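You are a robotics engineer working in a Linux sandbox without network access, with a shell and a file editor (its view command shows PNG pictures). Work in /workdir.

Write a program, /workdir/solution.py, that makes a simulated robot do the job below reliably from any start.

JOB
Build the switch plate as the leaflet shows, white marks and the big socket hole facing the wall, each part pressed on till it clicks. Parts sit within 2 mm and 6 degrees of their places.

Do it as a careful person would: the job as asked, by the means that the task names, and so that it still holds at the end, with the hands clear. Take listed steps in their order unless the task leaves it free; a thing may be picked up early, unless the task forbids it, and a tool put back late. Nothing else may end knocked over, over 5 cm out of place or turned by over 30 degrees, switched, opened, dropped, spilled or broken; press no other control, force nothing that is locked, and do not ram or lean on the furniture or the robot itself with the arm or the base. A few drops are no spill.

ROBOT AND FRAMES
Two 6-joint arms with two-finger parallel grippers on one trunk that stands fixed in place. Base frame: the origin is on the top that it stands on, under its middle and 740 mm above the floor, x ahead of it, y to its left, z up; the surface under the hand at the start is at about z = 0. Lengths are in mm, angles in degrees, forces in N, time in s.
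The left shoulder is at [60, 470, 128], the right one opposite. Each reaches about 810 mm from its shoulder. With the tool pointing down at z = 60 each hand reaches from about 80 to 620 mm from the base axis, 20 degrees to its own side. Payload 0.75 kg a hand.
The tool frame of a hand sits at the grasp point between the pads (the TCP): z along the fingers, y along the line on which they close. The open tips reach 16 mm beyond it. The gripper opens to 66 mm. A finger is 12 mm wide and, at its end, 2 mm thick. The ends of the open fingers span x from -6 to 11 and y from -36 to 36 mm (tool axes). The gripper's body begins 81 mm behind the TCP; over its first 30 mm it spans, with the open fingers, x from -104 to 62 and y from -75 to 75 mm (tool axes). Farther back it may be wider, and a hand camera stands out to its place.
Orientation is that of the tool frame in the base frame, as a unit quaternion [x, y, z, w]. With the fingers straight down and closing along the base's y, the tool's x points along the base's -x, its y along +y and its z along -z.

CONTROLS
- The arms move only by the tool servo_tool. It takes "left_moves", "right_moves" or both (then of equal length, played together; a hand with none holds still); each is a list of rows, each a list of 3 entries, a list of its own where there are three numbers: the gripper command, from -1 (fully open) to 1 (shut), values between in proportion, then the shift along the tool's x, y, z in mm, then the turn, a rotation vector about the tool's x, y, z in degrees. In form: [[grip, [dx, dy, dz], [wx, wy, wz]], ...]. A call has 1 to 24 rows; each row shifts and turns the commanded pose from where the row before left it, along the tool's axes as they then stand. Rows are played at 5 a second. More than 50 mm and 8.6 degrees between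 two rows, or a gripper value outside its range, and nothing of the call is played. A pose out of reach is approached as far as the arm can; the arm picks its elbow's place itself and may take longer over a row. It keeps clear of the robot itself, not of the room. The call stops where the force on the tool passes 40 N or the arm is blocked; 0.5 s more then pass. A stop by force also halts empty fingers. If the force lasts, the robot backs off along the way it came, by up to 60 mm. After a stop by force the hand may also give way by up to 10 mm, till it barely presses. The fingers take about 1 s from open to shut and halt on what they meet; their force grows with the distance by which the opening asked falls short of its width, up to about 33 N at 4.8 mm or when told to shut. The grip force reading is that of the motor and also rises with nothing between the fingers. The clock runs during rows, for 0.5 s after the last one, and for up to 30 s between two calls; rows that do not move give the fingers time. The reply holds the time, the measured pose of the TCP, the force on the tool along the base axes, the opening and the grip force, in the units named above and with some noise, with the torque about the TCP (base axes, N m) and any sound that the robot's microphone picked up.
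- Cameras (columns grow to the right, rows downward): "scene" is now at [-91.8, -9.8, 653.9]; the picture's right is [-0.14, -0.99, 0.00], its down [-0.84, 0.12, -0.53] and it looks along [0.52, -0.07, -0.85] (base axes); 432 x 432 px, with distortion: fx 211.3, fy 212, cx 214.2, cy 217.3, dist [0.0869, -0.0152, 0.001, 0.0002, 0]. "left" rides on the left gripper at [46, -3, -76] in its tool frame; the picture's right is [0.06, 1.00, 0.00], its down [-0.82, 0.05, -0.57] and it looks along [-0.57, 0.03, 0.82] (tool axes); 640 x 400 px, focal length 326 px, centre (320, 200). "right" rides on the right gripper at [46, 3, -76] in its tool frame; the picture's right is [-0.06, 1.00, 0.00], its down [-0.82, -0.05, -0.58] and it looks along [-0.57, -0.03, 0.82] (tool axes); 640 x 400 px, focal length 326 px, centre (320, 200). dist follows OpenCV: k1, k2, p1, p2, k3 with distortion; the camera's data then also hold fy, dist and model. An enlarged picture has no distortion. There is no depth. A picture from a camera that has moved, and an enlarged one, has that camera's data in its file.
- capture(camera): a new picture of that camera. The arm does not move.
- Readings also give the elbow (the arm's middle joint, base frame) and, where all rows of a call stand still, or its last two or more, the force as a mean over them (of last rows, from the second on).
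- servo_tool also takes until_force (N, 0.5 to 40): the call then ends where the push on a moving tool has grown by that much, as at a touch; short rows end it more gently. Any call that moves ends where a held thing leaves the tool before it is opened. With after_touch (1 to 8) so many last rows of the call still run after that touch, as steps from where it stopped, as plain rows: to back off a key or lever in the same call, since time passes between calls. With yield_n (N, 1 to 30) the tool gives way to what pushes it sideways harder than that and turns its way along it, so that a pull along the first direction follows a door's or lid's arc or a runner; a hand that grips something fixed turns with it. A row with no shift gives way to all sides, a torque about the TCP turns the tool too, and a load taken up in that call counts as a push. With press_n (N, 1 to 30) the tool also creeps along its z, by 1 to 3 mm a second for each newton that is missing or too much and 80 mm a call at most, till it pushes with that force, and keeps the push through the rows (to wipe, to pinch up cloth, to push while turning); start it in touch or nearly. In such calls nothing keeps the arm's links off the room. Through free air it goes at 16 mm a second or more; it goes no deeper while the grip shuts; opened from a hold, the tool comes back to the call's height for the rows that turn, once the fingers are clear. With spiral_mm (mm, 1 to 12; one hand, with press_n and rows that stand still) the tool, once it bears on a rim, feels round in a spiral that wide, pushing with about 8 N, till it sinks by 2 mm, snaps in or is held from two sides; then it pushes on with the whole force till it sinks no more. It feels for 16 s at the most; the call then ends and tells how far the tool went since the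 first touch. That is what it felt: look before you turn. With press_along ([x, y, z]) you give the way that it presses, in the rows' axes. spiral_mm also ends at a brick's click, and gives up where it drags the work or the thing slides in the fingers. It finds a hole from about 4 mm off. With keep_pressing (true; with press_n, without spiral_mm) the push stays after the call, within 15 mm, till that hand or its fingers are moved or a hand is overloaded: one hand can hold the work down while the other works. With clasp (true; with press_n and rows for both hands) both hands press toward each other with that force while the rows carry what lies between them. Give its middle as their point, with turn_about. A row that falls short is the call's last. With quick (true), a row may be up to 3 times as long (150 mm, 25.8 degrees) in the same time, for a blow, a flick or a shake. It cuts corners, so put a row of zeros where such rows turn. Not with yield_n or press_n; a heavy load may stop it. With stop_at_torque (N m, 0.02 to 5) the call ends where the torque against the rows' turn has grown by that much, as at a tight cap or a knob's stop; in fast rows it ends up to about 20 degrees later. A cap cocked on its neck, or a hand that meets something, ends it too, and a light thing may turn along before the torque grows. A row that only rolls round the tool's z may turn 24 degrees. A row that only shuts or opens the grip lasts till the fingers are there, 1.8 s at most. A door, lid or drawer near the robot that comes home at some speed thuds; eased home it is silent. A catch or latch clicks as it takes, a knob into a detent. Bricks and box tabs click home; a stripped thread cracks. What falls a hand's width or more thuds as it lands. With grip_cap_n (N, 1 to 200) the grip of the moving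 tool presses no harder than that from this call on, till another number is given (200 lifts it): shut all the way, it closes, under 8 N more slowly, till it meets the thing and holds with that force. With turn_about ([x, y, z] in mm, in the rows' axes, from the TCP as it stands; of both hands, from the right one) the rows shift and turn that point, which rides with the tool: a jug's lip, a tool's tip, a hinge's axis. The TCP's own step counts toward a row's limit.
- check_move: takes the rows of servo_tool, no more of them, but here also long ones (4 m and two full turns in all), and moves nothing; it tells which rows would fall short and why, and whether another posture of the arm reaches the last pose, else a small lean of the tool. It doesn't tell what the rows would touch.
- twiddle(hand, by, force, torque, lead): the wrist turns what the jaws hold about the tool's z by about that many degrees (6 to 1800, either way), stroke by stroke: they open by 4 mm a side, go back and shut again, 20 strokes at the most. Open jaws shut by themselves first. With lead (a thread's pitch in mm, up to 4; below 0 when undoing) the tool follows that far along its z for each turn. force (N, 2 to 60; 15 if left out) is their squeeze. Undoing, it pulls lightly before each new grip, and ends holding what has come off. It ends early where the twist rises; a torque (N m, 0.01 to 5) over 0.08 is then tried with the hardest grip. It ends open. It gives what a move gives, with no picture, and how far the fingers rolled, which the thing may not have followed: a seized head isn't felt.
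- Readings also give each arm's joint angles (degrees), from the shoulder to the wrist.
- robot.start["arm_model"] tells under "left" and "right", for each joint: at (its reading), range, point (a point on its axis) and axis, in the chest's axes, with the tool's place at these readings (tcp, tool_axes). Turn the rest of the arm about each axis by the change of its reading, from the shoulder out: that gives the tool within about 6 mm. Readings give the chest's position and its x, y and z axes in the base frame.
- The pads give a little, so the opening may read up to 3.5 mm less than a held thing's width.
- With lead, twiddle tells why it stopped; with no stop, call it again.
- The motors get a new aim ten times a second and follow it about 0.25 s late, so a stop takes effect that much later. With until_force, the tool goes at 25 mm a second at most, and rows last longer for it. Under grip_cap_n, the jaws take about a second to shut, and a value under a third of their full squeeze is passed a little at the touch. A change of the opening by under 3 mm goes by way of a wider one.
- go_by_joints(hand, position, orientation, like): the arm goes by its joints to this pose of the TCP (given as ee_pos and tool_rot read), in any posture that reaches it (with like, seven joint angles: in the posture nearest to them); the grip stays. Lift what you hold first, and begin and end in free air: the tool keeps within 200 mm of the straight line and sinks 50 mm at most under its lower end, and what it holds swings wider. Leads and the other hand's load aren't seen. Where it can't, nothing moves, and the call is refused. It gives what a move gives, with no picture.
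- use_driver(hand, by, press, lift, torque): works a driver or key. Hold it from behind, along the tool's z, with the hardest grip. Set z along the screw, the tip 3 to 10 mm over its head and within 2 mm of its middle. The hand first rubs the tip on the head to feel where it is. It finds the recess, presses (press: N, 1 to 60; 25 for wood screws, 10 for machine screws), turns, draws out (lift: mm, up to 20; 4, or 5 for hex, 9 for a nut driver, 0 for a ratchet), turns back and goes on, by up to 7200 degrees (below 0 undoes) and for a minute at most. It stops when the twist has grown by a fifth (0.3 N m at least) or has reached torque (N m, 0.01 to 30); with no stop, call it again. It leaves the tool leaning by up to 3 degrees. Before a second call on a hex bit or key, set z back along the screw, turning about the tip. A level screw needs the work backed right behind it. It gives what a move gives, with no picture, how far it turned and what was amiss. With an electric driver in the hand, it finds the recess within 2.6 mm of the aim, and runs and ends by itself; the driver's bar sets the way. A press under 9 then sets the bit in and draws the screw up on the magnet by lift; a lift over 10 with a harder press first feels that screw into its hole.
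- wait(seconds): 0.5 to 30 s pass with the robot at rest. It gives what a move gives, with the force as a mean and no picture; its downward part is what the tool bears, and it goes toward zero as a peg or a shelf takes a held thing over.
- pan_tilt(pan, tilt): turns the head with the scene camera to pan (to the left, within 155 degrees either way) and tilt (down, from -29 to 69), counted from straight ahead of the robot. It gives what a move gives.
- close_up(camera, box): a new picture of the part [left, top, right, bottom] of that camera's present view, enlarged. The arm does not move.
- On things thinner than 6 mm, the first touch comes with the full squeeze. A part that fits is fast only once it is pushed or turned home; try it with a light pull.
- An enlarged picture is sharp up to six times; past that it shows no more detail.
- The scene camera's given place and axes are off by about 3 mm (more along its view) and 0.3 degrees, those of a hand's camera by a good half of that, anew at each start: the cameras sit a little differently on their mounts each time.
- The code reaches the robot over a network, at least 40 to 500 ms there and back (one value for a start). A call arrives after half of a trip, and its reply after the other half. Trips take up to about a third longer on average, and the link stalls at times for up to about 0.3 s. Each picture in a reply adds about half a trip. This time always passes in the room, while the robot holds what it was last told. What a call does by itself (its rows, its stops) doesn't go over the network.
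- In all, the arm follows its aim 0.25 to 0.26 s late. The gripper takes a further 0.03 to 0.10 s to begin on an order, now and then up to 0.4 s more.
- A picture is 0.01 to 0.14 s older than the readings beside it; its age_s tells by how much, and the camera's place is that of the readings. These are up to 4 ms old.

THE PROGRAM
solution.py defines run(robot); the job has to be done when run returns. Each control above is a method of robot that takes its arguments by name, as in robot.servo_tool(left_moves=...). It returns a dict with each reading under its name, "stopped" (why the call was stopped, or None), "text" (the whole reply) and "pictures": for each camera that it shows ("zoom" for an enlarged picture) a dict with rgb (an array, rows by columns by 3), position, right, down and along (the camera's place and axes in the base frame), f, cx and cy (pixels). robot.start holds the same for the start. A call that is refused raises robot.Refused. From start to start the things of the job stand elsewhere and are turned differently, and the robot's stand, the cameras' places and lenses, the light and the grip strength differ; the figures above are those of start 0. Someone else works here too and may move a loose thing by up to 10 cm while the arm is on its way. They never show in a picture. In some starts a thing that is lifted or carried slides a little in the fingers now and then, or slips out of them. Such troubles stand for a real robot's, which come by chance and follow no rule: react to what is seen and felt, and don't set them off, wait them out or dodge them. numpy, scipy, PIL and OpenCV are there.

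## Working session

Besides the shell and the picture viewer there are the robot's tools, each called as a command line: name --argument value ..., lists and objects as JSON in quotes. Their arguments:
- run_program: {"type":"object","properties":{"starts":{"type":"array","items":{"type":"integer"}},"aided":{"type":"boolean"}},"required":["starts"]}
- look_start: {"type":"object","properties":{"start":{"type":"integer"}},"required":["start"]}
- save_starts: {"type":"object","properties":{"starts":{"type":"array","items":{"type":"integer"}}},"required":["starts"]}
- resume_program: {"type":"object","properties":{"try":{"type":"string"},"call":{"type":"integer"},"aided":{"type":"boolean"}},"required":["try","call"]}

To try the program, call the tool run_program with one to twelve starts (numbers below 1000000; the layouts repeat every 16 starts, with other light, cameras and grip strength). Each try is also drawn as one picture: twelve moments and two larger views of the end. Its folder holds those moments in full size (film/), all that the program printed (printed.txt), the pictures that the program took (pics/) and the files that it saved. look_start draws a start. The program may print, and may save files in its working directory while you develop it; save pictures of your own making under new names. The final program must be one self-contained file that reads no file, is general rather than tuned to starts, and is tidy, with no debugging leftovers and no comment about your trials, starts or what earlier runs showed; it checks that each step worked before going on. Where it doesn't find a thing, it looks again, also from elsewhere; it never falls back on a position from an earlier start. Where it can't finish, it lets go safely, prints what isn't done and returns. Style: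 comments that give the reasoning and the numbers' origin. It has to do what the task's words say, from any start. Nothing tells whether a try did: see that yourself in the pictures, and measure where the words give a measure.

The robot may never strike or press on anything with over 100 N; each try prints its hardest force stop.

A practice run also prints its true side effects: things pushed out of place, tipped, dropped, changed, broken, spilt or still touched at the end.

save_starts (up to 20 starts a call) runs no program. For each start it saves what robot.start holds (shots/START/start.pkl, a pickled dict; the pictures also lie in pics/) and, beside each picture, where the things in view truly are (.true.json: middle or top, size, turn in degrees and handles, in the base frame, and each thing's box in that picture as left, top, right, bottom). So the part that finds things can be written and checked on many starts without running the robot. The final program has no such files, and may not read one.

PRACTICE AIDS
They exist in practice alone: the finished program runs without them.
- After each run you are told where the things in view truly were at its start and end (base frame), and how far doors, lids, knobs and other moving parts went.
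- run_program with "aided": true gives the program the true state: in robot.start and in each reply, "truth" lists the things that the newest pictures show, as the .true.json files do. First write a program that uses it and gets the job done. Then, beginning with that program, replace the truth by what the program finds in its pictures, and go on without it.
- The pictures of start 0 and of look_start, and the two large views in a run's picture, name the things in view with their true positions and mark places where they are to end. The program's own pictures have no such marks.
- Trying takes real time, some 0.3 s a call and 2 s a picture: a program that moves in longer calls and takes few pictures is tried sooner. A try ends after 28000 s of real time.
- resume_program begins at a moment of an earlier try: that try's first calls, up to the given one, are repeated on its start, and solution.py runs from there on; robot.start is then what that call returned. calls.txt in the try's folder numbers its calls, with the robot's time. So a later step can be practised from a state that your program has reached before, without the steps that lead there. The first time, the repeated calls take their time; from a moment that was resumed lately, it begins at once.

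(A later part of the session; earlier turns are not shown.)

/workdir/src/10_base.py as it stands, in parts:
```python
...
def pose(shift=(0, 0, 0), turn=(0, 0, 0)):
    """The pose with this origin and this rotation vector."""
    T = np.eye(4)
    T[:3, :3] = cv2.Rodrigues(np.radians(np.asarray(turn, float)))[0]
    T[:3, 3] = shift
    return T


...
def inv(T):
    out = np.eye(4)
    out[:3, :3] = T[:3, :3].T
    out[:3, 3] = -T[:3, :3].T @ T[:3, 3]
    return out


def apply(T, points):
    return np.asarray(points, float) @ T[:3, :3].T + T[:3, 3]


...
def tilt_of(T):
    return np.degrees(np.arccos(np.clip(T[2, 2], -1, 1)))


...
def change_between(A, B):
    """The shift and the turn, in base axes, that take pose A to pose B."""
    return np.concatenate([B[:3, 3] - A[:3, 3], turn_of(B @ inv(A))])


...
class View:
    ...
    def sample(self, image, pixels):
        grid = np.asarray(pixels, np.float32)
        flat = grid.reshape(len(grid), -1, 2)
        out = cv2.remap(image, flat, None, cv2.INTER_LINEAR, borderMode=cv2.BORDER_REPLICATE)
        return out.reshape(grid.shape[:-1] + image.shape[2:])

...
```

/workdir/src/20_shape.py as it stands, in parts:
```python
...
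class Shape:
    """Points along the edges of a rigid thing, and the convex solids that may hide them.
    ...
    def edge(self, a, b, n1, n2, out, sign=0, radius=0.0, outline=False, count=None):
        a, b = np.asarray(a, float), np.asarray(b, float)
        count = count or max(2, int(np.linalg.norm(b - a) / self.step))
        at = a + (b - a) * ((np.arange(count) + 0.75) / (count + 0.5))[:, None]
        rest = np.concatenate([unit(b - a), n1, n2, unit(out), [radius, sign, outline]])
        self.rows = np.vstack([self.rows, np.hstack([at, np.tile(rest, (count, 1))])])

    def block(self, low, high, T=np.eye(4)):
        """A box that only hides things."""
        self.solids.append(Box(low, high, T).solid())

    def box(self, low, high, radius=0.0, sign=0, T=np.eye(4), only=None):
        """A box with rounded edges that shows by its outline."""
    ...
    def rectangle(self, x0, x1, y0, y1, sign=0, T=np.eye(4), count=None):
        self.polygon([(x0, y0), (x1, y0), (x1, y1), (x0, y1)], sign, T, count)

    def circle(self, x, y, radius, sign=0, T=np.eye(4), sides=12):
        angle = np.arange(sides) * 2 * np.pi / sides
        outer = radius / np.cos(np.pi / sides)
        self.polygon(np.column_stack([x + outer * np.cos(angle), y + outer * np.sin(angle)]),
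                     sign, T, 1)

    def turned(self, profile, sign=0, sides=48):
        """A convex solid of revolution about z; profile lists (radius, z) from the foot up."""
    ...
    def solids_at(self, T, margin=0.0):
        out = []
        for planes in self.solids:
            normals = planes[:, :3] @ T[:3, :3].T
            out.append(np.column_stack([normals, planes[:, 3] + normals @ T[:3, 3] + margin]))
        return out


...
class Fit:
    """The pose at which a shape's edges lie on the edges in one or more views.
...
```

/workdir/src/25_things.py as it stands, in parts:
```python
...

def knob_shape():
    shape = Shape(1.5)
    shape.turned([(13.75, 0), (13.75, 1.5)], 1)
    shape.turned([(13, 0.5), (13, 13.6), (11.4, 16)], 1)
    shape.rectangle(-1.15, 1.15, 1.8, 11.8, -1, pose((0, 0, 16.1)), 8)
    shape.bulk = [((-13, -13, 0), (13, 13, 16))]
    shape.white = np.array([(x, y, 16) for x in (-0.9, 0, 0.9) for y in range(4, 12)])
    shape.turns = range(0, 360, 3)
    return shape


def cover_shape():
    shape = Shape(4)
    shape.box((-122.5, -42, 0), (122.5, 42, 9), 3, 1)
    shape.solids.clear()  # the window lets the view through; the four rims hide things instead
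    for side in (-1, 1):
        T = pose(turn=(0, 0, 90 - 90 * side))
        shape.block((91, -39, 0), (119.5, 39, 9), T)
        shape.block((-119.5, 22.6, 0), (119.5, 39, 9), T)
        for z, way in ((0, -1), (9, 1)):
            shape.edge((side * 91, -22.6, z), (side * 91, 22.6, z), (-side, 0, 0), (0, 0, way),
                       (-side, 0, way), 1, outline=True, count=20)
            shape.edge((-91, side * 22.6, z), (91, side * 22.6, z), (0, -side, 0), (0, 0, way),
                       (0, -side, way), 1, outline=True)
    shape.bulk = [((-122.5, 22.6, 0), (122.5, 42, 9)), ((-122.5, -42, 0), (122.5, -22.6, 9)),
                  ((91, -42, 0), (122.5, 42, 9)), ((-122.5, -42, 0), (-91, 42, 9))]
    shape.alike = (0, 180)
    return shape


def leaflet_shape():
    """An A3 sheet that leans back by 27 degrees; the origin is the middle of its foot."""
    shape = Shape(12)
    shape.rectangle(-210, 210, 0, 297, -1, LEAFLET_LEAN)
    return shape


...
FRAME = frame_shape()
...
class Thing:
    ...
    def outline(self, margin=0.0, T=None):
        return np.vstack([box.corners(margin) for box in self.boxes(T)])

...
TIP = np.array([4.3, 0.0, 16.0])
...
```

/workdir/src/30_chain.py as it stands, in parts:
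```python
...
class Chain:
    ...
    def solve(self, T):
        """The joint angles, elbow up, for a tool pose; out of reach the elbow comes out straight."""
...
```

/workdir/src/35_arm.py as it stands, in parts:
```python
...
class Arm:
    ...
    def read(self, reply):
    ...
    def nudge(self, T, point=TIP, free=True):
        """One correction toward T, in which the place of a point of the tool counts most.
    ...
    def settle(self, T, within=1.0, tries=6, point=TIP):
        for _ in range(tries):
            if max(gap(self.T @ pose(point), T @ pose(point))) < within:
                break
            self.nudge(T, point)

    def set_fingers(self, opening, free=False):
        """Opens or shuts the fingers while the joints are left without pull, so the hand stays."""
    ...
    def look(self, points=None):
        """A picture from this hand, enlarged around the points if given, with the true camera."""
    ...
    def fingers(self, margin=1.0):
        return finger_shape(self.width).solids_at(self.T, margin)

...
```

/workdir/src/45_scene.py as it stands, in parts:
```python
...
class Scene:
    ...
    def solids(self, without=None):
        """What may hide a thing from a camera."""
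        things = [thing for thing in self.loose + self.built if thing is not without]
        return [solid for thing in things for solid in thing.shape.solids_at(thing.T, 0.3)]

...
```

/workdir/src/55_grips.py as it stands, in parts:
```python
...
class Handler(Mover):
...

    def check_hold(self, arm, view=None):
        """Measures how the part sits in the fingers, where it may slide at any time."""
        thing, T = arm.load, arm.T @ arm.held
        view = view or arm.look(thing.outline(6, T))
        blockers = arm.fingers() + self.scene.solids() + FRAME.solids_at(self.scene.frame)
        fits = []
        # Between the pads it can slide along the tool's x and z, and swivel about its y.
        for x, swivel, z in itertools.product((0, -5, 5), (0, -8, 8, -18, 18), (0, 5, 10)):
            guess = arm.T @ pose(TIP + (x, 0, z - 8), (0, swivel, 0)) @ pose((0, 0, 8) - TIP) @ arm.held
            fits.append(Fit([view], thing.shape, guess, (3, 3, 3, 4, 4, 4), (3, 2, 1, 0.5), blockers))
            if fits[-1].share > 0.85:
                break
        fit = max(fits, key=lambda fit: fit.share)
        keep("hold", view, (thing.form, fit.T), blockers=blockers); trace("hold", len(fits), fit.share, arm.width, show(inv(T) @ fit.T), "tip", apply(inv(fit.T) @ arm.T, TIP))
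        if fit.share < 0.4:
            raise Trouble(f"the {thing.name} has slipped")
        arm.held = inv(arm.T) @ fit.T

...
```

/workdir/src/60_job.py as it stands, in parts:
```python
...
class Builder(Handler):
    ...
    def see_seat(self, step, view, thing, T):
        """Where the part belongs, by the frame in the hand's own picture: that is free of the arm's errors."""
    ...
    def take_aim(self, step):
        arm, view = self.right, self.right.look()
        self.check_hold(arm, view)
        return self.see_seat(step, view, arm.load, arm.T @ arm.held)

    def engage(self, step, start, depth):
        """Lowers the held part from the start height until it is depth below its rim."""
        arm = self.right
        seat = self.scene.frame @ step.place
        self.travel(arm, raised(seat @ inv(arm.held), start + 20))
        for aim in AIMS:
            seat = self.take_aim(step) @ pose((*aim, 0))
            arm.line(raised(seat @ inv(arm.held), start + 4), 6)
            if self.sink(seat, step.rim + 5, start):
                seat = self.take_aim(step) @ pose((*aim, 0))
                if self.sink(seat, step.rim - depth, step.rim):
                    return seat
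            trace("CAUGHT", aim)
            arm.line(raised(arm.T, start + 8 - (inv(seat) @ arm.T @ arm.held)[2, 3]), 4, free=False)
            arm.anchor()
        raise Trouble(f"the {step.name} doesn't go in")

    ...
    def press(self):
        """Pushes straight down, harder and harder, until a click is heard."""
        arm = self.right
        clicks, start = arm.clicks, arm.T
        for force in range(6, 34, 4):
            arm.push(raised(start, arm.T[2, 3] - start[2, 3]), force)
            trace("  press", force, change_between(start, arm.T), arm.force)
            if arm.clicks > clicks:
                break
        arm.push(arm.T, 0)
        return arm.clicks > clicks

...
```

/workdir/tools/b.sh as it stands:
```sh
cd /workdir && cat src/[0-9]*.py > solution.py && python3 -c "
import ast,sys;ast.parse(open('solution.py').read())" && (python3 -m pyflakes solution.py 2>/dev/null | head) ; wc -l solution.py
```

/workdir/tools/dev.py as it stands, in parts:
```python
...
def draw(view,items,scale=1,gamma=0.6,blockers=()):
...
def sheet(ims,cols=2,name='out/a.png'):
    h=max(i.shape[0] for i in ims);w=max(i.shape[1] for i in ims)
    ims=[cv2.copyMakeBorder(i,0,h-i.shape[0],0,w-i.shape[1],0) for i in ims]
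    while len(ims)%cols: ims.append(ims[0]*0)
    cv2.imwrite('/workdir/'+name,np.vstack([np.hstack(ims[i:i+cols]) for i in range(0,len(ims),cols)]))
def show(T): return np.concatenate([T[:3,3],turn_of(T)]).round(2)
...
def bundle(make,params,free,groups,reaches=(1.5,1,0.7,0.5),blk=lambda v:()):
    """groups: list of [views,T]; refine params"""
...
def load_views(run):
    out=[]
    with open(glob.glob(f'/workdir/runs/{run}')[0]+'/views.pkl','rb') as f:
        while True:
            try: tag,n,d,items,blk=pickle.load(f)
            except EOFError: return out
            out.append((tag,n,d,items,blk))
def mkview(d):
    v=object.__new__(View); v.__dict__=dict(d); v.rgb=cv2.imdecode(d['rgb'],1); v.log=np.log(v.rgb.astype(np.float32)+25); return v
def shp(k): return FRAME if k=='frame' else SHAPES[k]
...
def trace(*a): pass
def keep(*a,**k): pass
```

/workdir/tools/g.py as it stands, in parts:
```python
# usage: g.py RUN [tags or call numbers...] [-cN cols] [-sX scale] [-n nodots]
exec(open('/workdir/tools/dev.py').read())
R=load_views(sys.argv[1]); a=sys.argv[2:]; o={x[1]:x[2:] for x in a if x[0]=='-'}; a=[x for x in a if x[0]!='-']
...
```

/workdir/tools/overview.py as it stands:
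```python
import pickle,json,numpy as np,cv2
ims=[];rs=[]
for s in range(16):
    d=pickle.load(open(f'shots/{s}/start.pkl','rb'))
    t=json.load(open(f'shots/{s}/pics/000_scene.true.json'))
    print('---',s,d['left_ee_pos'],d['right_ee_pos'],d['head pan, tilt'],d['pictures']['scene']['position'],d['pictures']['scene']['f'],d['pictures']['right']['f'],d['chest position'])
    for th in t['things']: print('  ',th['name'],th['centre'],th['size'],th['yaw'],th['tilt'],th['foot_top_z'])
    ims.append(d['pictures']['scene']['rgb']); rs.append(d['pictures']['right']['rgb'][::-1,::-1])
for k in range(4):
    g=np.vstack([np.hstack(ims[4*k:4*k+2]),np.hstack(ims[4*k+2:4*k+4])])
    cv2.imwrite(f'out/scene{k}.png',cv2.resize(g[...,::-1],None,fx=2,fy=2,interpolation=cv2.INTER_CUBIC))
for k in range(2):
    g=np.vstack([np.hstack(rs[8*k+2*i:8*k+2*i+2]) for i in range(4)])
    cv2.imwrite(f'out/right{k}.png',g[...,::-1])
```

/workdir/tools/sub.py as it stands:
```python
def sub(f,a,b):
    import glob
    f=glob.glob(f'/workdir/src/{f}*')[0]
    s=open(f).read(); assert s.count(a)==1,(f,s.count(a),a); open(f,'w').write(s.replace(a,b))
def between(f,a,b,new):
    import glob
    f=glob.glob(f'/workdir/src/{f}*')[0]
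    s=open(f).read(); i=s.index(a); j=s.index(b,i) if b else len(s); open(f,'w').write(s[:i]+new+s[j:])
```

View /workdir/out/a.png

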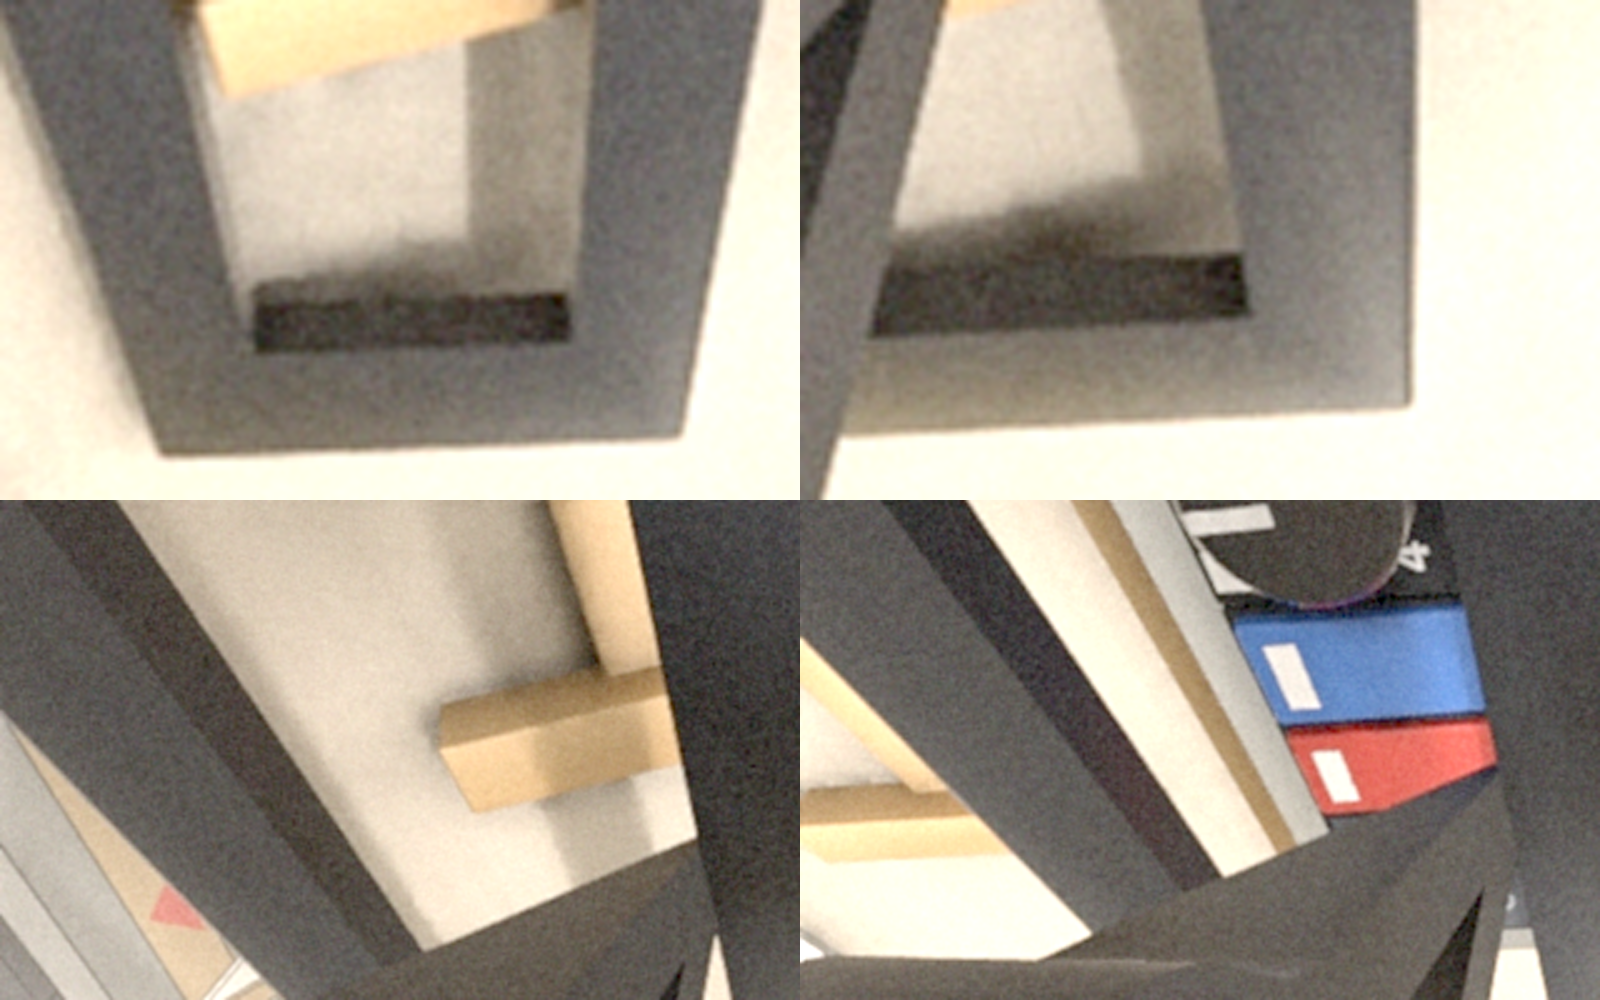

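```bash
cd /workdir && cat > /tmp/e.py <<'E'
exec(open('/workdir/tools/sub.py').read())
between('20',"        profile = self.view.sample(self.view.log","        fine = ",'''        profile = self.view.sample(self.view.rgb, grid).mean(axis=2, dtype=np.float32)
        slope = cv2.GaussianBlur(profile[:, 2:] - profile[:, :-2], (5, 1), 0.8)
        steepness = np.sqrt(np.mean(slope ** 2, axis=2))
        steepness[slope.mean(axis=2) * self.sign[:, None] < 0] = 0
        left, mid, right = steepness[:, :-2], steepness[:, 1:-1], steepness[:, 2:]
        contrast = mid / (profile[:, 2:-2].mean(axis=2) + 25)
        peaks = np.where((mid > left) & (mid >= right) & (contrast > 0.035), contrast, 0)
''')
E
python3 /tmp/e.py; cat > /tmp/c.py <<'E'
exec(open('/workdir/tools/dev.py').read())
R=load_views('017_start0')
def make(L=122.5,W=42,H=9,r=1,l=91,w=22.8):
    shape = Shape(3)
    shape.box((-L, -W, 0), (L, W, H), r, 1)
    shape.solids.clear()
    for side in (-1, 1):
        T = pose(turn=(0, 0, 90 - 90 * side))
        shape.block((l+1, -39, 0), (119.5, 39, 7), T)
        shape.block((-119.5, w+1, 0), (119.5, 39, 7), T)
        for z, way in ((0, -1), (H, 1)):
            shape.edge((side * l, -21, z), (side * l, 21, z), (-side, 0, 0), (0, 0, way),(-side, 0, way), way<0, count=20)
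            shape.edge((-89, side * w, z), (89, side * w, z), (0, -side, 0), (0, 0, way),(0, -side, way), way<0,count=50)
    return shape
recs=[r for r in R if r[3] and r[3][0][0]=='cover']
B={}
groups=[]
for tag,n,d,items,blk in recs:
    v=mkview(d); B[id(v)]=blk; T=items[0][1]
    best=max((Fit([v],make(),T@pose((x,0,0),(q,p,0)),[20]*3+[10]*3,(2,1.5,1,.5),blk) for x in(-6,-3,0,3) for p in (-2,0,2) for q in (-3,0,3)),key=lambda f:f.share)
    groups.append([[v],best.T]); print(n,best.share,show(inv(T)@best.T))
p=dict(L=122.5,W=42,H=9,r=.8,l=91,w=22.8)
p=bundle(make,p,['H','r','l','w'],groups[:7],(1,.7,.5),blk=lambda v:B[id(v)])
for g,r in zip(groups,recs): print(r[1],show(inv(r[3][0][1])@g[1]),Fit(g[0],make(**p),g[1],[20]*6,(.5,),r[4]).share, show(inv(g[1])@g[0][0].T)[:3])
sheet([draw(g[0][0],[(make(**p),g[1])],blockers=B[id(g[0][0])]) for g in groups[:6]],3)
E
python3 /tmp/c.py
```

```text
642 0.8118081180811808 [ 3.55  0.3   0.64  2.61  0.74 -0.23]
650 0.8275862068965517 [ 0.67 -0.02 -0.31 -1.48  0.04  0.01]
662 0.9097222222222222 [-5.27  0.09  0.5  -0.5   0.76 -0.  ]
665 0.9027777777777778 [-4.47  0.08  0.39 -0.51  0.76 -0.02]
678 0.8689655172413793 [-0.76  0.11 -0.8   1.39  0.25  0.  ]
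699 0.8811188811188811 [-0.32  0.11 -0.83  1.55  0.41 -0.02]
711 0.8472222222222222 [-3.16  0.1  -1.15  2.04  0.19 -0.01]
730 1.0 [-0.6  -0.12 -1.07  0.14  0.09  0.04]
742 1.0 [-0.53 -0.01 -1.45  0.01  0.1   0.01]
H=8.77(0.03) r=2.08(0.15) l=90.57(0.19) w=22.99(0.03) rms 0.37
642 [ 4.4   0.53  2.66  2.61 -0.05  0.03] 0.7084870848708487 [103.65  -1.55 129.97]
650 [ 2.32  0.    0.73 -1.67  0.12  0.01] 0.94 [ 85.12 -34.94  91.11]
662 [-4.   -0.06  0.96 -1.81  0.78  0.01] 1.0 [ 75.35 -37.99  75.35]
665 [-3.39 -0.06  0.8  -1.71  0.77 -0.01] 1.0 [ 75.17 -38.03  75.35]
678 [-0.06 -0.03 -0.42  0.35  0.25  0.01] 0.9440559440559441 [ 74.68 -38.27  75.15]
699 [ 0.82 -0.04 -0.4   0.37  0.42 -0.02] 0.972027972027972 [ 75.66 -35.27  73.53]
711 [-2.31 -0.05 -0.74  0.91  0.17 -0.  ] 0.9230769230769231 [ 75.71 -35.47  73.5 ]
730 [-0.6  -0.12 -1.07  0.14  0.09  0.04] 0.9745762711864406 [ 71.85 -40.07 119.09]
742 [-0.53 -0.01 -1.45  0.01  0.1   0.01] 1.0 [ 45.34  -6.15 145.89]
```

View /workdir/out/a.png

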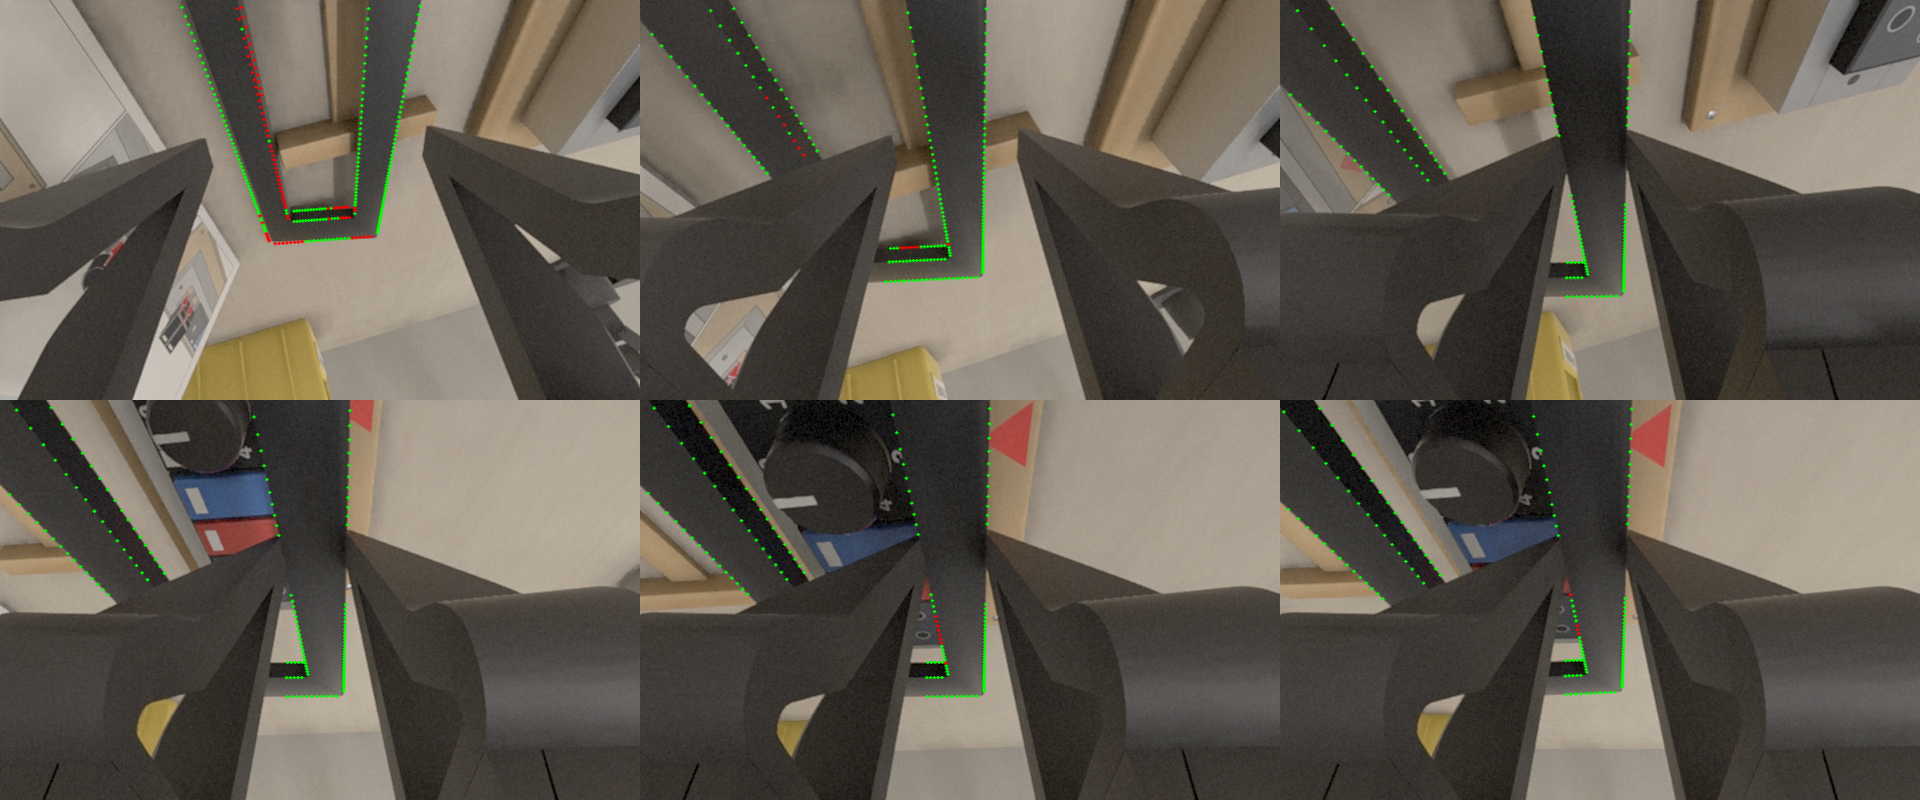

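```bash
cd /workdir && sed -i 's/groups\[:7\]/groups[1:7]/' /tmp/c.py && python3 /tmp/c.py | grep rms; cat > /tmp/k.py <<'E'
exec(open('/workdir/tools/dev.py').read())
R=load_views('017_start0')
def make(rf=13.75,zf=1.5,r=13,z1=13.6,rt=11.4,mx=1.15,m0=1.8,m1=11.8):
    shape = Shape(1.5)
    shape.turned([(rf, 0), (rf, zf)], 1)
    shape.turned([(r, 0.5), (r, z1), (rt, 16)], 1)
    shape.circle(0,0,rt,0,pose((0,0,16.05)),32)
    shape.rectangle(-mx, mx, m0, m1, -1, pose((0, 0, 16.1)), 8)
    return shape
recs=[r for r in R if r[3] and r[3][0][0]=='knob']
B={};groups=[]
for tag,n,d,items,blk in recs:
    v=mkview(d); B[id(v)]=blk; T=items[0][1]
    best=Fit([v],make(),T,[5]*3+[10]*3,(2,1.5,1,.5),blk)
    groups.append([[v],best.T]); print(n,best.share,show(inv(T)@best.T),show(best.T)[:3],tilt_of(best.T))
p=dict(rf=13.75,zf=1.5,r=13,z1=13.6,rt=11.4,mx=1.15,m0=1.8,m1=11.8)
p=bundle(make,p,['rf','z1','rt','mx','m0','m1'],groups[:3],(1,.7,.5),blk=lambda v:B[id(v)])
for g,r in zip(groups,recs): print(r[1],show(inv(r[3][0][1])@g[1]),show(g[1])[:3],tilt_of(g[1]))
sheet([draw(g[0][0],[(make(**p),g[1])],gamma=.45,blockers=B[id(g[0][0])]) for g in groups[:6]],3)
for tag,n,d,items,blk in R:
    if tag in('inspect',) or (tag=='hold' and 'switch' in items[0][0]):
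        k,T=items[0]; f=Fit([mkview(d)],shp(k),T,(3,3,3,4,4,4),(2,1,.5),blk); print(tag,n,k,round(f.share,2),show(inv(T)@f.T))
E
python3 /tmp/k.py
```

```text
H=8.77(0.03) r=2.09(0.15) l=90.53(0.22) w=22.99(0.03) rms 0.33
583 0.8059701492537313 [ 0.3  -0.06  0.54 -0.23 -0.25  0.27] [391.04  42.75   3.96] 0.9159949539320523
585 0.8571428571428571 [ 0.15 -0.02  0.39 -0.32  0.69  0.87] [390.88  42.86   2.58] 0.6359847877544702
596 0.9615384615384616 [ 0.1   0.    0.28 -0.1   0.93  1.61] [390.38  43.19  70.4 ] 0.40715640839666345
599 0.8365384615384616 [ 0.51 -0.    1.07 -0.03  6.81  4.17] [ 347.61 -170.94   93.24] 1.021192996594212
609 0.8173076923076923 [ 0.49 -0.09  0.67 -0.59  0.9   4.56] [ 344.06 -172.23   73.29] 7.167398413362039
636 0.6481481481481481 [-0.37 -0.04  0.07 -0.37  1.91  2.47] [ 344.53 -171.82   55.78] 3.068332017644652
rf=14.11(0.04) z1=14.41(0.07) rt=11.81(0.03) mx=1.31(0.02) m0=1.83(0.03) m1=11.82(0.04) rms 0.48
583 [-1.3   0.09 -2.57 -0.57 -1.29  0.68] [392.16  43.98   0.88] 0.3449002927148131
585 [-1.18  0.08 -1.98 -0.42 -0.37  0.95] [391.76  43.87   0.21] 0.43126621090871137
596 [-1.13  0.09 -1.5  -0.19 -0.04  1.84] [391.18  44.1   68.6 ] 0.7319878582528003
599 [ 0.51 -0.    1.07 -0.03  6.81  4.17] [ 347.61 -170.94   93.24] 1.021192996594212
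609 [ 0.49 -0.09  0.67 -0.59  0.9   4.56] [ 344.06 -172.23   73.29] 7.167398413362039
636 [-0.37 -0.04  0.07 -0.37  1.91  2.47] [ 344.53 -171.82   55.78] 3.068332017644652
inspect 158 socket 1.0 [ 0.15 -0.06  0.11 -0.09 -0.22  0.04]
inspect 171 socket 1.0 [ 0.11 -0.01  0.29  0.   -0.09  0.  ]
hold 189 switch 1.0 [ 0.04 -0.11  0.07 -0.15 -0.02  0.09]
hold 192 switch 0.92 [ 0.38  0.38  0.97  1.5   0.15 -0.52]
hold 209 switch 0.94 [-0.17  0.05 -0.22  0.11  0.24 -0.12]
inspect 226 switch 0.87 [ 0.21  0.06 -0.18  0.13 -0.52 -0.05]
inspect 246 switch 0.89 [-0.16 -0.13 -0.41 -0.17  0.12  0.07]
hold 266 switch 1.0 [ 0.04  0.    0.08  0.05 -0.01 -0.01]
hold 269 switch 0.99 [ 0.02  0.01  0.24  0.32  0.16 -0.08]
hold 289 switch 0.93 [ 0.04  0.08  0.47  0.37  0.34 -0.14]
inspect 303 switch 0.94 [ 0.15 -0.03 -0.04 -0.02 -0.31 -0.02]
inspect 323 switch 0.96 [ 0.05  0.87 -0.64  1.4  -0.38 -0.34]
inspect 379 regulator 0.95 [ 0.03 -0.13  0.07 -0.21  0.01  0.14]
inspect 388 regulator 1.0 [-0.01 -0.15  0.04 -0.22  0.1   0.13]
hold 408 switch 0.99 [ 0.05  0.02  0.09  0.14 -0.02 -0.07]
hold 412 switch 0.91 [ 0.04  0.05  0.23  0.33  0.13 -0.13]
hold 432 switch 0.88 [ 0.19 -0.08  0.75  0.44  0.36 -0.13]
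inspect 446 switch 0.83 [ 0.18  0.09 -0.16  0.17 -0.45 -0.07]
inspect 466 switch 0.79 [-0.08  0.78  0.12  1.45  0.37 -0.6 ]
hold 483 switch 0.99 [ 0.01  0.01 -0.05 -0.    0.02 -0.04]
hold 488 switch 1.0 [-0.01  0.01  0.01  0.02  0.01 -0.01]
hold 518 switch 1.0 [ 0.11  0.04  0.32  0.3   0.08 -0.09]
hold 521 switch 0.86 [-0.05 -0.08  0.12  0.05  0.2   0.01]
hold 541 switch 0.85 [ 0.02  0.07  0.22  0.38  0.14 -0.07]
inspect 557 switch 0.92 [ 0.27  0.1   0.37  0.1  -0.17  0.06]
inspect 577 switch 0.85 [-0.12 -0.08  0.02 -0.1   0.32  0.01]
inspect 636 knob 0.74 [-0.1  -0.03  0.07 -0.36  0.35  1.07]
inspect 730 cover 0.96 [ 2.87 -0.11  1.27 -1.64 -0.04  0.04]
inspect 742 cover 1.0 [ 0.26 -0.02  0.26  0.    0.09  0.01]
```

View /workdir/out/a.png

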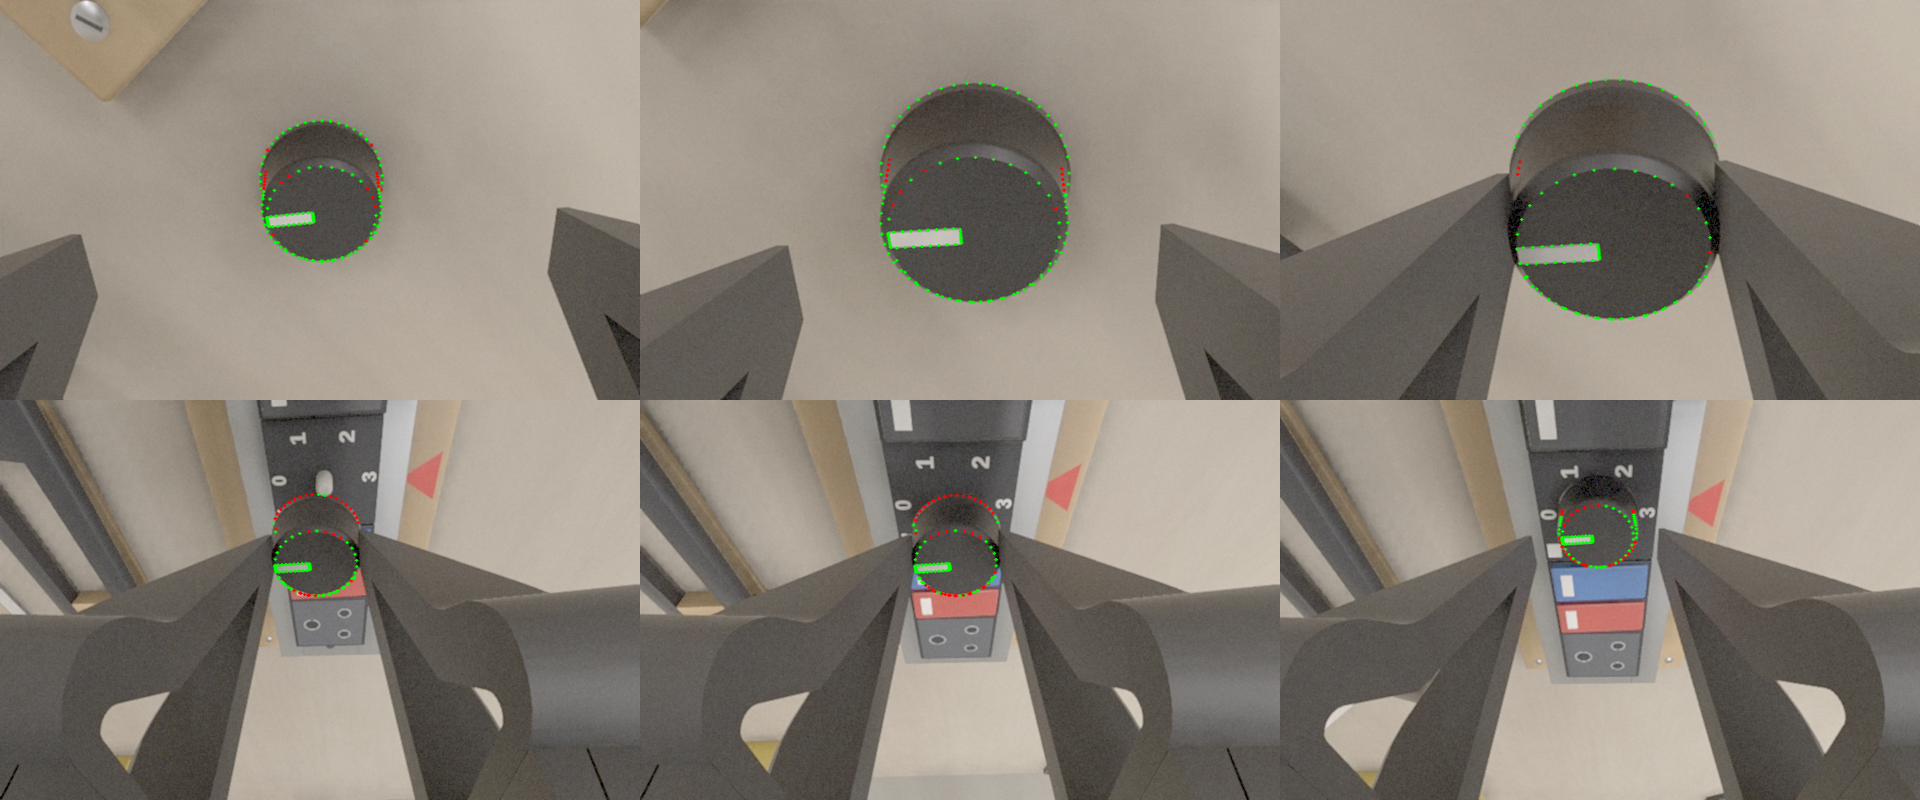

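```bash
cd /workdir && cat > /tmp/e.py <<'E'
exec(open('/workdir/tools/sub.py').read())
between('25',"def knob_shape","def leaflet_shape",'''def knob_shape():
    shape = Shape(1.5)
    shape.turned([(14, 0), (14, 1.5)])
    shape.turned([(13, 0.5), (13, 14.4), (11.75, 16)])
    shape.circle(0, 0, 11.75, 0, pose((0, 0, 16.05)), 24)
    shape.rectangle(-1.3, 1.3, 1.8, 11.8, -1, pose((0, 0, 16.1)), 8)
    shape.bulk = [((-13, -13, 0), (13, 13, 16))]
    shape.white = np.array([(x, y, 16) for x in (-0.9, 0, 0.9) for y in range(4, 12)])
    shape.turns = range(0, 360, 3)
    return shape


def cover_shape():
    shape = Shape(3)
    shape.box((-122.5, -42, 0), (122.5, 42, 8.8), 2)
    shape.solids.clear()  # the window lets the view through; the four rims hide things instead
    for side in (-1, 1):
        T = pose(turn=(0, 0, 90 - 90 * side))
        shape.block((90.6, -39, 0), (119.5, 39, 8.8), T)
        shape.block((-119.5, 23, 0), (119.5, 39, 8.8), T)
        for z, way in ((0, -1), (8.8, 1)):
            shape.edge((side * 90.6, -22, z), (side * 90.6, 22, z), (-side, 0, 0), (0, 0, way),
                       (-side, 0, way), way < 0, count=20)
            shape.edge((-90, side * 23, z), (90, side * 23, z), (0, -side, 0), (0, 0, way),
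                       (0, -side, way), way < 0, count=40)
    shape.bulk = [((-122.5, 23, 0), (122.5, 42, 9)), ((-122.5, -42, 0), (122.5, -23, 9)),
                  ((90.6, -42, 0), (122.5, 42, 9)), ((-122.5, -42, 0), (-90.6, 42, 9))]
    shape.alike = (0, 180)
    return shape


''')
s=open('/workdir/src/55_grips.py').read().replace('32.3','32.5').replace('19.4','19'); open('/workdir/src/55_grips.py','w').write(s)
between('55',"    def check_hold","        if fit.share < 0.4",'''    def check_hold(self, arm):
        """Measures how the part sits in the fingers, where it may slide at any time."""
        thing, T = arm.load, arm.T @ arm.held
        view = arm.look(thing.outline(8, T))
        blockers = arm.fingers() + self.scene.solids() + FRAME.solids_at(self.scene.frame)
        fit = None
        # Between the pads it can slide along the tool's x and z, and swivel about its y.
        for x, swivel, z in itertools.product((0, -5, 5), (0, -8, 8, -18, 18), (0, 4, 8)):
            guess = arm.T @ pose(TIP + (x, 0, z - 8), (0, swivel, 0)) @ pose((0, 0, 8) - TIP) @ arm.held
            other = Fit([view], thing.shape, guess, (3, 3, 3, 4, 4, 4), (3, 2, 1, 0.5), blockers)
            if fit is None or other.share > fit.share + 0.05:
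                fit = other
            if fit.share > 0.9:
                break
        keep("hold", view, (thing.form, fit.T), blockers=blockers); trace("hold", thing.form, fit.share, arm.width, show(inv(T) @ fit.T), "tip", apply(inv(fit.T) @ arm.T, TIP))
''')
sub('60',"""        arm, view = self.right, self.right.look()
        self.check_hold(arm, view)
        return self.see_seat(step, view, arm.load, arm.T @ arm.held)""","""        arm = self.right
        self.check_hold(arm)
        return self.see_seat(step, arm.look(), arm.load, arm.T @ arm.held)""")
sub('60',"""        for force in range(6, 34, 4):
""","""        force = 6
        for _ in range(20):
            force += 3 * (arm.force[2] < 27)
""")
sub('35',"""            self.nudge(T, point)
""","""            self.nudge(T, point)
            trace("  settle", change_between(T @ pose(point), self.T @ pose(point)), self.chain.solve(self.aim) + self.bias - self.q, self.bias)
""")
E
python3 /tmp/e.py; sh tools/b.sh; timeout 550 python3 tools/t_scene.py 2>&1 | tail -40 | cut -c1-220
```

```text
1581 solution.py
0 9 5.5 8 soc 5/0 red 4/-0 blu 2/0 reg 2/0 bla 5/-0 bla 3/1 kno 4/1 cov 4/0 t14/14 z3 bin[5, 10] []
     [('soc', 94, 70), ('reg', 97, 57), ('swi', 98, 40), ('swi', 94, 43), ('swi', 89, 40), ('swi', 100, 42), ('kno', 88, 21)]
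1 7 5.7 8 soc 6/-0 red 5/-1 blu 4/-0 reg 4/0 bla 6/-0 bla 4/-0 kno 6/-1 cov 3/1 t6/6 z-5 bin[-5, 0] []
     [('reg', 100, 66), ('soc', 100, 78), ('swi', 99, 40), ('swi', 99, 60), ('swi', 94, 55), ('swi', 99, 67), ('kno', 92, 27)]
2 6 5.8 8 soc 3/-1 red 2/0 blu 2/0 reg 3/-0 bla 0/-0 bla 3/-1 kno 2/-1 cov 3/-0 t4/4 z-3 []
     [('reg', 100, 67), ('soc', 99, 81), ('swi', 96, 40), ('swi', 99, 44), ('swi', 99, 46), ('swi', 98, 44), ('kno', 88, 20)]
3 7 4.9 8 soc 1/-0 red 2/1 blu 2/1 reg 2/-0 bla 2/1 bla 3/-0 kno 2/-0 cov 3/0 t0/0 z3 bin[5, 10] []
     [('soc', 98, 81), ('swi', 96, 35), ('reg', 100, 67), ('swi', 98, 44), ('swi', 98, 45), ('kno', 84, 23), ('swi', 98, 44)]
4 7 5.8 8 soc 7/-0 red 11/-1 blu 6/-0 reg 6/1 bla 7/-0 bla 8/-0 kno 6/-1 cov 6/-0 t4/3 z2 []
     [('reg', 93, 60), ('soc', 99, 69), ('swi', 100, 43), ('swi', 95, 52), ('swi', 100, 46), ('kno', 88, 23), ('swi', 86, 56)]
5 9 5.9 8 soc 2/0 red 5/0 blu 2/-1 reg 6/0 bla 2/1 bla 7/-0 kno 2/1 cov 3/-1 t1/0 z2 [[723.0, -533.0]]
     [('soc', 98, 76), ('reg', 99, 62), ('swi', 96, 34), ('swi', 100, 41), ('swi', 96, 45), ('kno', 88, 18), ('swi', 90, 50), ('kno', 51, 37)]
6 9 5.9 8 soc 8/1 red 7/1 blu 5/-0 reg 5/1 bla 6/0 bla 7/1 kno 9/-1 cov 9/1 t4/4 z3 [[458.0, -228.0]]
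     [('soc', 95, 77), ('reg', 99, 66), ('swi', 98, 41), ('swi', 91, 47), ('swi', 99, 45), ('swi', 100, 45), ('kno', 83, 20), ('swi', 51, 41)]
7 10 6.1 8 soc 12/0 red 11/-0 blu 13/-0 reg 12/1 bla 13/-0 bla 12/0 kno 11/-1 cov 13/-1 t1/0 z-3 [[720.0, -538.0]]
     [('soc', 99, 54), ('reg', 91, 62), ('swi', 96, 44), ('swi', 98, 42), ('swi', 99, 43), ('swi', 96, 50), ('kno', 88, 22), ('kno', 44, 41)]
8 7 5.1 7 soc 3/-0 MISSING red switch module blu 3/-1 reg 1/-0 bla 1/-0 bla 1/-1 kno 2/0 cov 3/-0 t11/10 z-3 []
     [('soc', 100, 69), ('reg', 96, 65), ('swi', 99, 43), ('swi', 95, 38), ('swi', 100, 52), ('kno', 91, 26)]
9 9 5.8 8 soc 2/-0 red 1/-0 blu 5/-0 reg 1/-0 bla 5/-1 bla 2/-0 kno 7/-2 cov 7/-1 t4/4 z-4 bin[10, 0] []
     [('soc', 93, 49), ('reg', 88, 56), ('swi', 99, 45), ('swi', 100, 41), ('swi', 90, 40), ('swi', 88, 53), ('kno', 93, 20)]
10 7 6.5 8 soc 7/-1 red 8/0 blu 6/-0 reg 7/-0 bla 7/-1 bla 7/0 kno 5/-0 cov 5/-0 t1/0 z-4 bin[0, 0] []
     [('soc', 95, 76), ('reg', 100, 65), ('swi', 99, 48), ('swi', 98, 43), ('swi', 100, 44), ('kno', 90, 20), ('swi', 96, 39)]
11 8 6.4 8 soc 4/-0 red 2/1 blu 2/-0 reg 2/-0 bla 1/-0 bla 1/0 kno 2/-0 cov 5/0 t11/10 z-3 []
     [('soc', 90, 70), ('swi', 99, 42), ('swi', 94, 42), ('reg', 100, 62), ('swi', 100, 41), ('swi', 88, 42), ('kno', 86, 20)]
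12 10 6.0 8 soc 6/0 red 4/-0 blu 6/1 reg 5/0 bla 6/1 bla 5/1 kno 7/0 cov 5/0 t5/6 z0 bin[0, 10] [[550.0, -481.0]]
     [('soc', 99, 76), ('swi', 94, 30), ('reg', 99, 56), ('kno', 39, 36), ('kno', 85, 15), ('swi', 99, 50), ('swi', 98, 60), ('swi', 98, 43)]
13 9 6.0 8 soc 2/0 red 2/-0 blu 2/-0 reg 2/-0 bla 2/0 bla 2/1 kno 2/1 cov 2/1 t5/5 z-2 [[715.0, -524.0]]
     [('soc', 97, 64), ('reg', 100, 61), ('swi', 99, 37), ('swi', 99, 43), ('swi', 97, 44), ('swi', 94, 51), ('kno', 48, 41), ('kno', 91, 21)]
14 6 6.9 8 soc 5/0 red 3/-0 blu 7/-0 reg 4/0 bla 6/0 bla 3/0 kno 5/-2 cov 4/-1 t0/0 z1 [[717.0, -528.0]]
     [('soc', 97, 75), ('reg', 100, 67), ('swi', 100, 41), ('swi', 94, 42), ('swi', 100, 47), ('swi', 96, 54), ('kno', 90, 33), ('kno', 53, 43)]
15 9 7.0 8 soc 3/-0 red 3/-1 blu 3/1 reg 4/-0 bla 4/0 bla 3/-0 kno 3/2 cov 3/-0 t4/3 z-2 []
     [('soc', 100, 78), ('reg', 98, 67), ('swi', 99, 44), ('swi', 97, 50), ('swi', 89, 53), ('kno', 88, 19), ('swi', 99, 50)]
```

```bash
cd /workdir && python3 tools/overview.py | grep -A3 -E "^--- 8 "; cat tools/t_scene.py tools/fake.py
```

```text
--- 8 [314.8, 162.9, 228.0] [341.9, -93.0, 227.4] [-18.4, 51.9] [-88.6 -23.7 661.6] 213.2 326.3 [-0.1, -0.1, 128.1]
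   socket module [474.0, 62.0, 18.0] [44.0, 44.0, 35.0] 53.0 0 [0.0, 35.0]
   red switch module [286.0, -542.0, 19.0] [22.0, 44.0, 37.0] 139.0 0 [0.0, 37.0]
   blue switch module [455.0, 203.0, 19.0] [22.0, 44.0, 37.0] 92.0 0 [0.0, 37.0]
exec(open('/workdir/tools/dev.py').read()); exec(open('/workdir/tools/fake.py').read())
import time
class A:
    def __init__(s,y): s.y=y
    def boxes(s,m): return [Box((-50,s.y-100,210),(440,s.y+100,600))]
ims=[]
for s in range(16):
    r=Fake(s); r.wait=lambda **k:0; t0=time.time(); DEBUG=[]
    sc=Scene(r); sc.find_fixtures(); sc.survey([A(470),A(-470)])
    out=[]
    for t in r.truth:
        c=[x for x in sc.loose if x.name in t['name'] and 'rest' not in t['name']]
        if 'bin' in t['name']: out.append('bin'+str((sc.fixtures[-1].T[:2,3]-t['centre'][:2]).round().astype(int).tolist()))
        if not any(k in t['name'] for k in ('module','knob','cover plate')): continue
        if not c: out.append('MISSING '+t['name']); continue
        x=min(c,key=lambda x:np.linalg.norm(x.T[:2,3]-t['centre'][:2])); d=np.linalg.norm(x.T[:2,3]-t['centre'][:2]); a=wrap(yaw_of(x.T)-t['yaw'],180 if x.form=='cover' else 360)
        out.append(f"{x.name[:3]} {d:.0f}/{a:.0f}"+(f" t{tilt_of(x.T):.0f}/{t['tilt']} z{x.T[2,3]+4.5-t['centre'][2]:.0f}" if x.form=='cover' else ''))
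    print(s,r.n,round(time.time()-t0,1),len(sc.loose),*out,[b.T[:2,3].round().tolist() for b in sc.strange])
    print('    ',[(max(d,key=lambda k:k[1])[0],*[int(100*x) for x in sorted({f:max(v for g,v in d if g==f) for f,_ in d}.values())[::-1][:2]]) for sp,d in DEBUG if d])
    im=sc.view.rgb[...,::-1].copy(); px=np.argwhere(np.ones((432,432)))[:,::-1]; m=np.ones((432,432),np.uint8); o=sc.outside(px,sc.boxes(),0); m[o[:,1],o[:,0]]=0
    im=cv2.resize(im,None,fx=2,fy=2); cv2.drawContours(im,cv2.findContours(cv2.resize(m,None,fx=2,fy=2),cv2.RETR_LIST,1)[0],-1,(0,255,0),1); ims.append(im[170:720])
sheet([ims[i] for i in (0,8,9,13)])
class Fake:
    """scene camera replay from tiles"""
    def __init__(self,s):
        self.log=pickle.load(open(f'/workdir/runs/{12+s//8:03d}_start{32+s}/log.pkl','rb')); self.start=pickle.load(open(f'/workdir/shots/{s}/start.pkl','rb'))
        self.truth=json.load(open(f'/workdir/shots/{s}/pics/000_scene.true.json'))['things']; self.n=0
    def pan_tilt(self,**k): return {}
    def capture(self,camera): return {'pictures':{'scene':self.log[0][1]}}
    def render(self,f,c,size):
        b=View(self.log[0][1]); out=None
        for v in [b]+[View(p) for _,p in self.log[1:]]:
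            s=f/v.f; M=np.array([[s,0,c[0]-s*v.centre[0]],[0,s,c[1]-s*v.centre[1]]])
            src=v.rgb if s>.8 else cv2.GaussianBlur(v.rgb,(0,0),.4/s)
            im=cv2.warpAffine(src,M,size,flags=cv2.INTER_CUBIC,borderMode=cv2.BORDER_REPLICATE); m=cv2.warpAffine(np.ones(v.rgb.shape[:2],np.uint8),M,size,flags=cv2.INTER_NEAREST)>0
            if out is None: out=im
            else: out[m]=im[m]
        return out
    def close_up(self,camera,box):
        self.n+=1; b=View(self.log[0][1]); box=np.array(box,float); z=432/(box[2]-box[0])
        xy=cv2.undistortPoints(((box[:2]+box[2:])/2-.5)[None,None],b.lens,b.dist)[0,0]; f=b.f*z; c=215.5-f*xy
        p=dict(self.log[1][1]); p.update(f=f,cx=c[0]+.5,cy=c[1]+.5,rgb=self.render(f,c,(432,432)))
        return {'pictures':{'zoom':p}}
```

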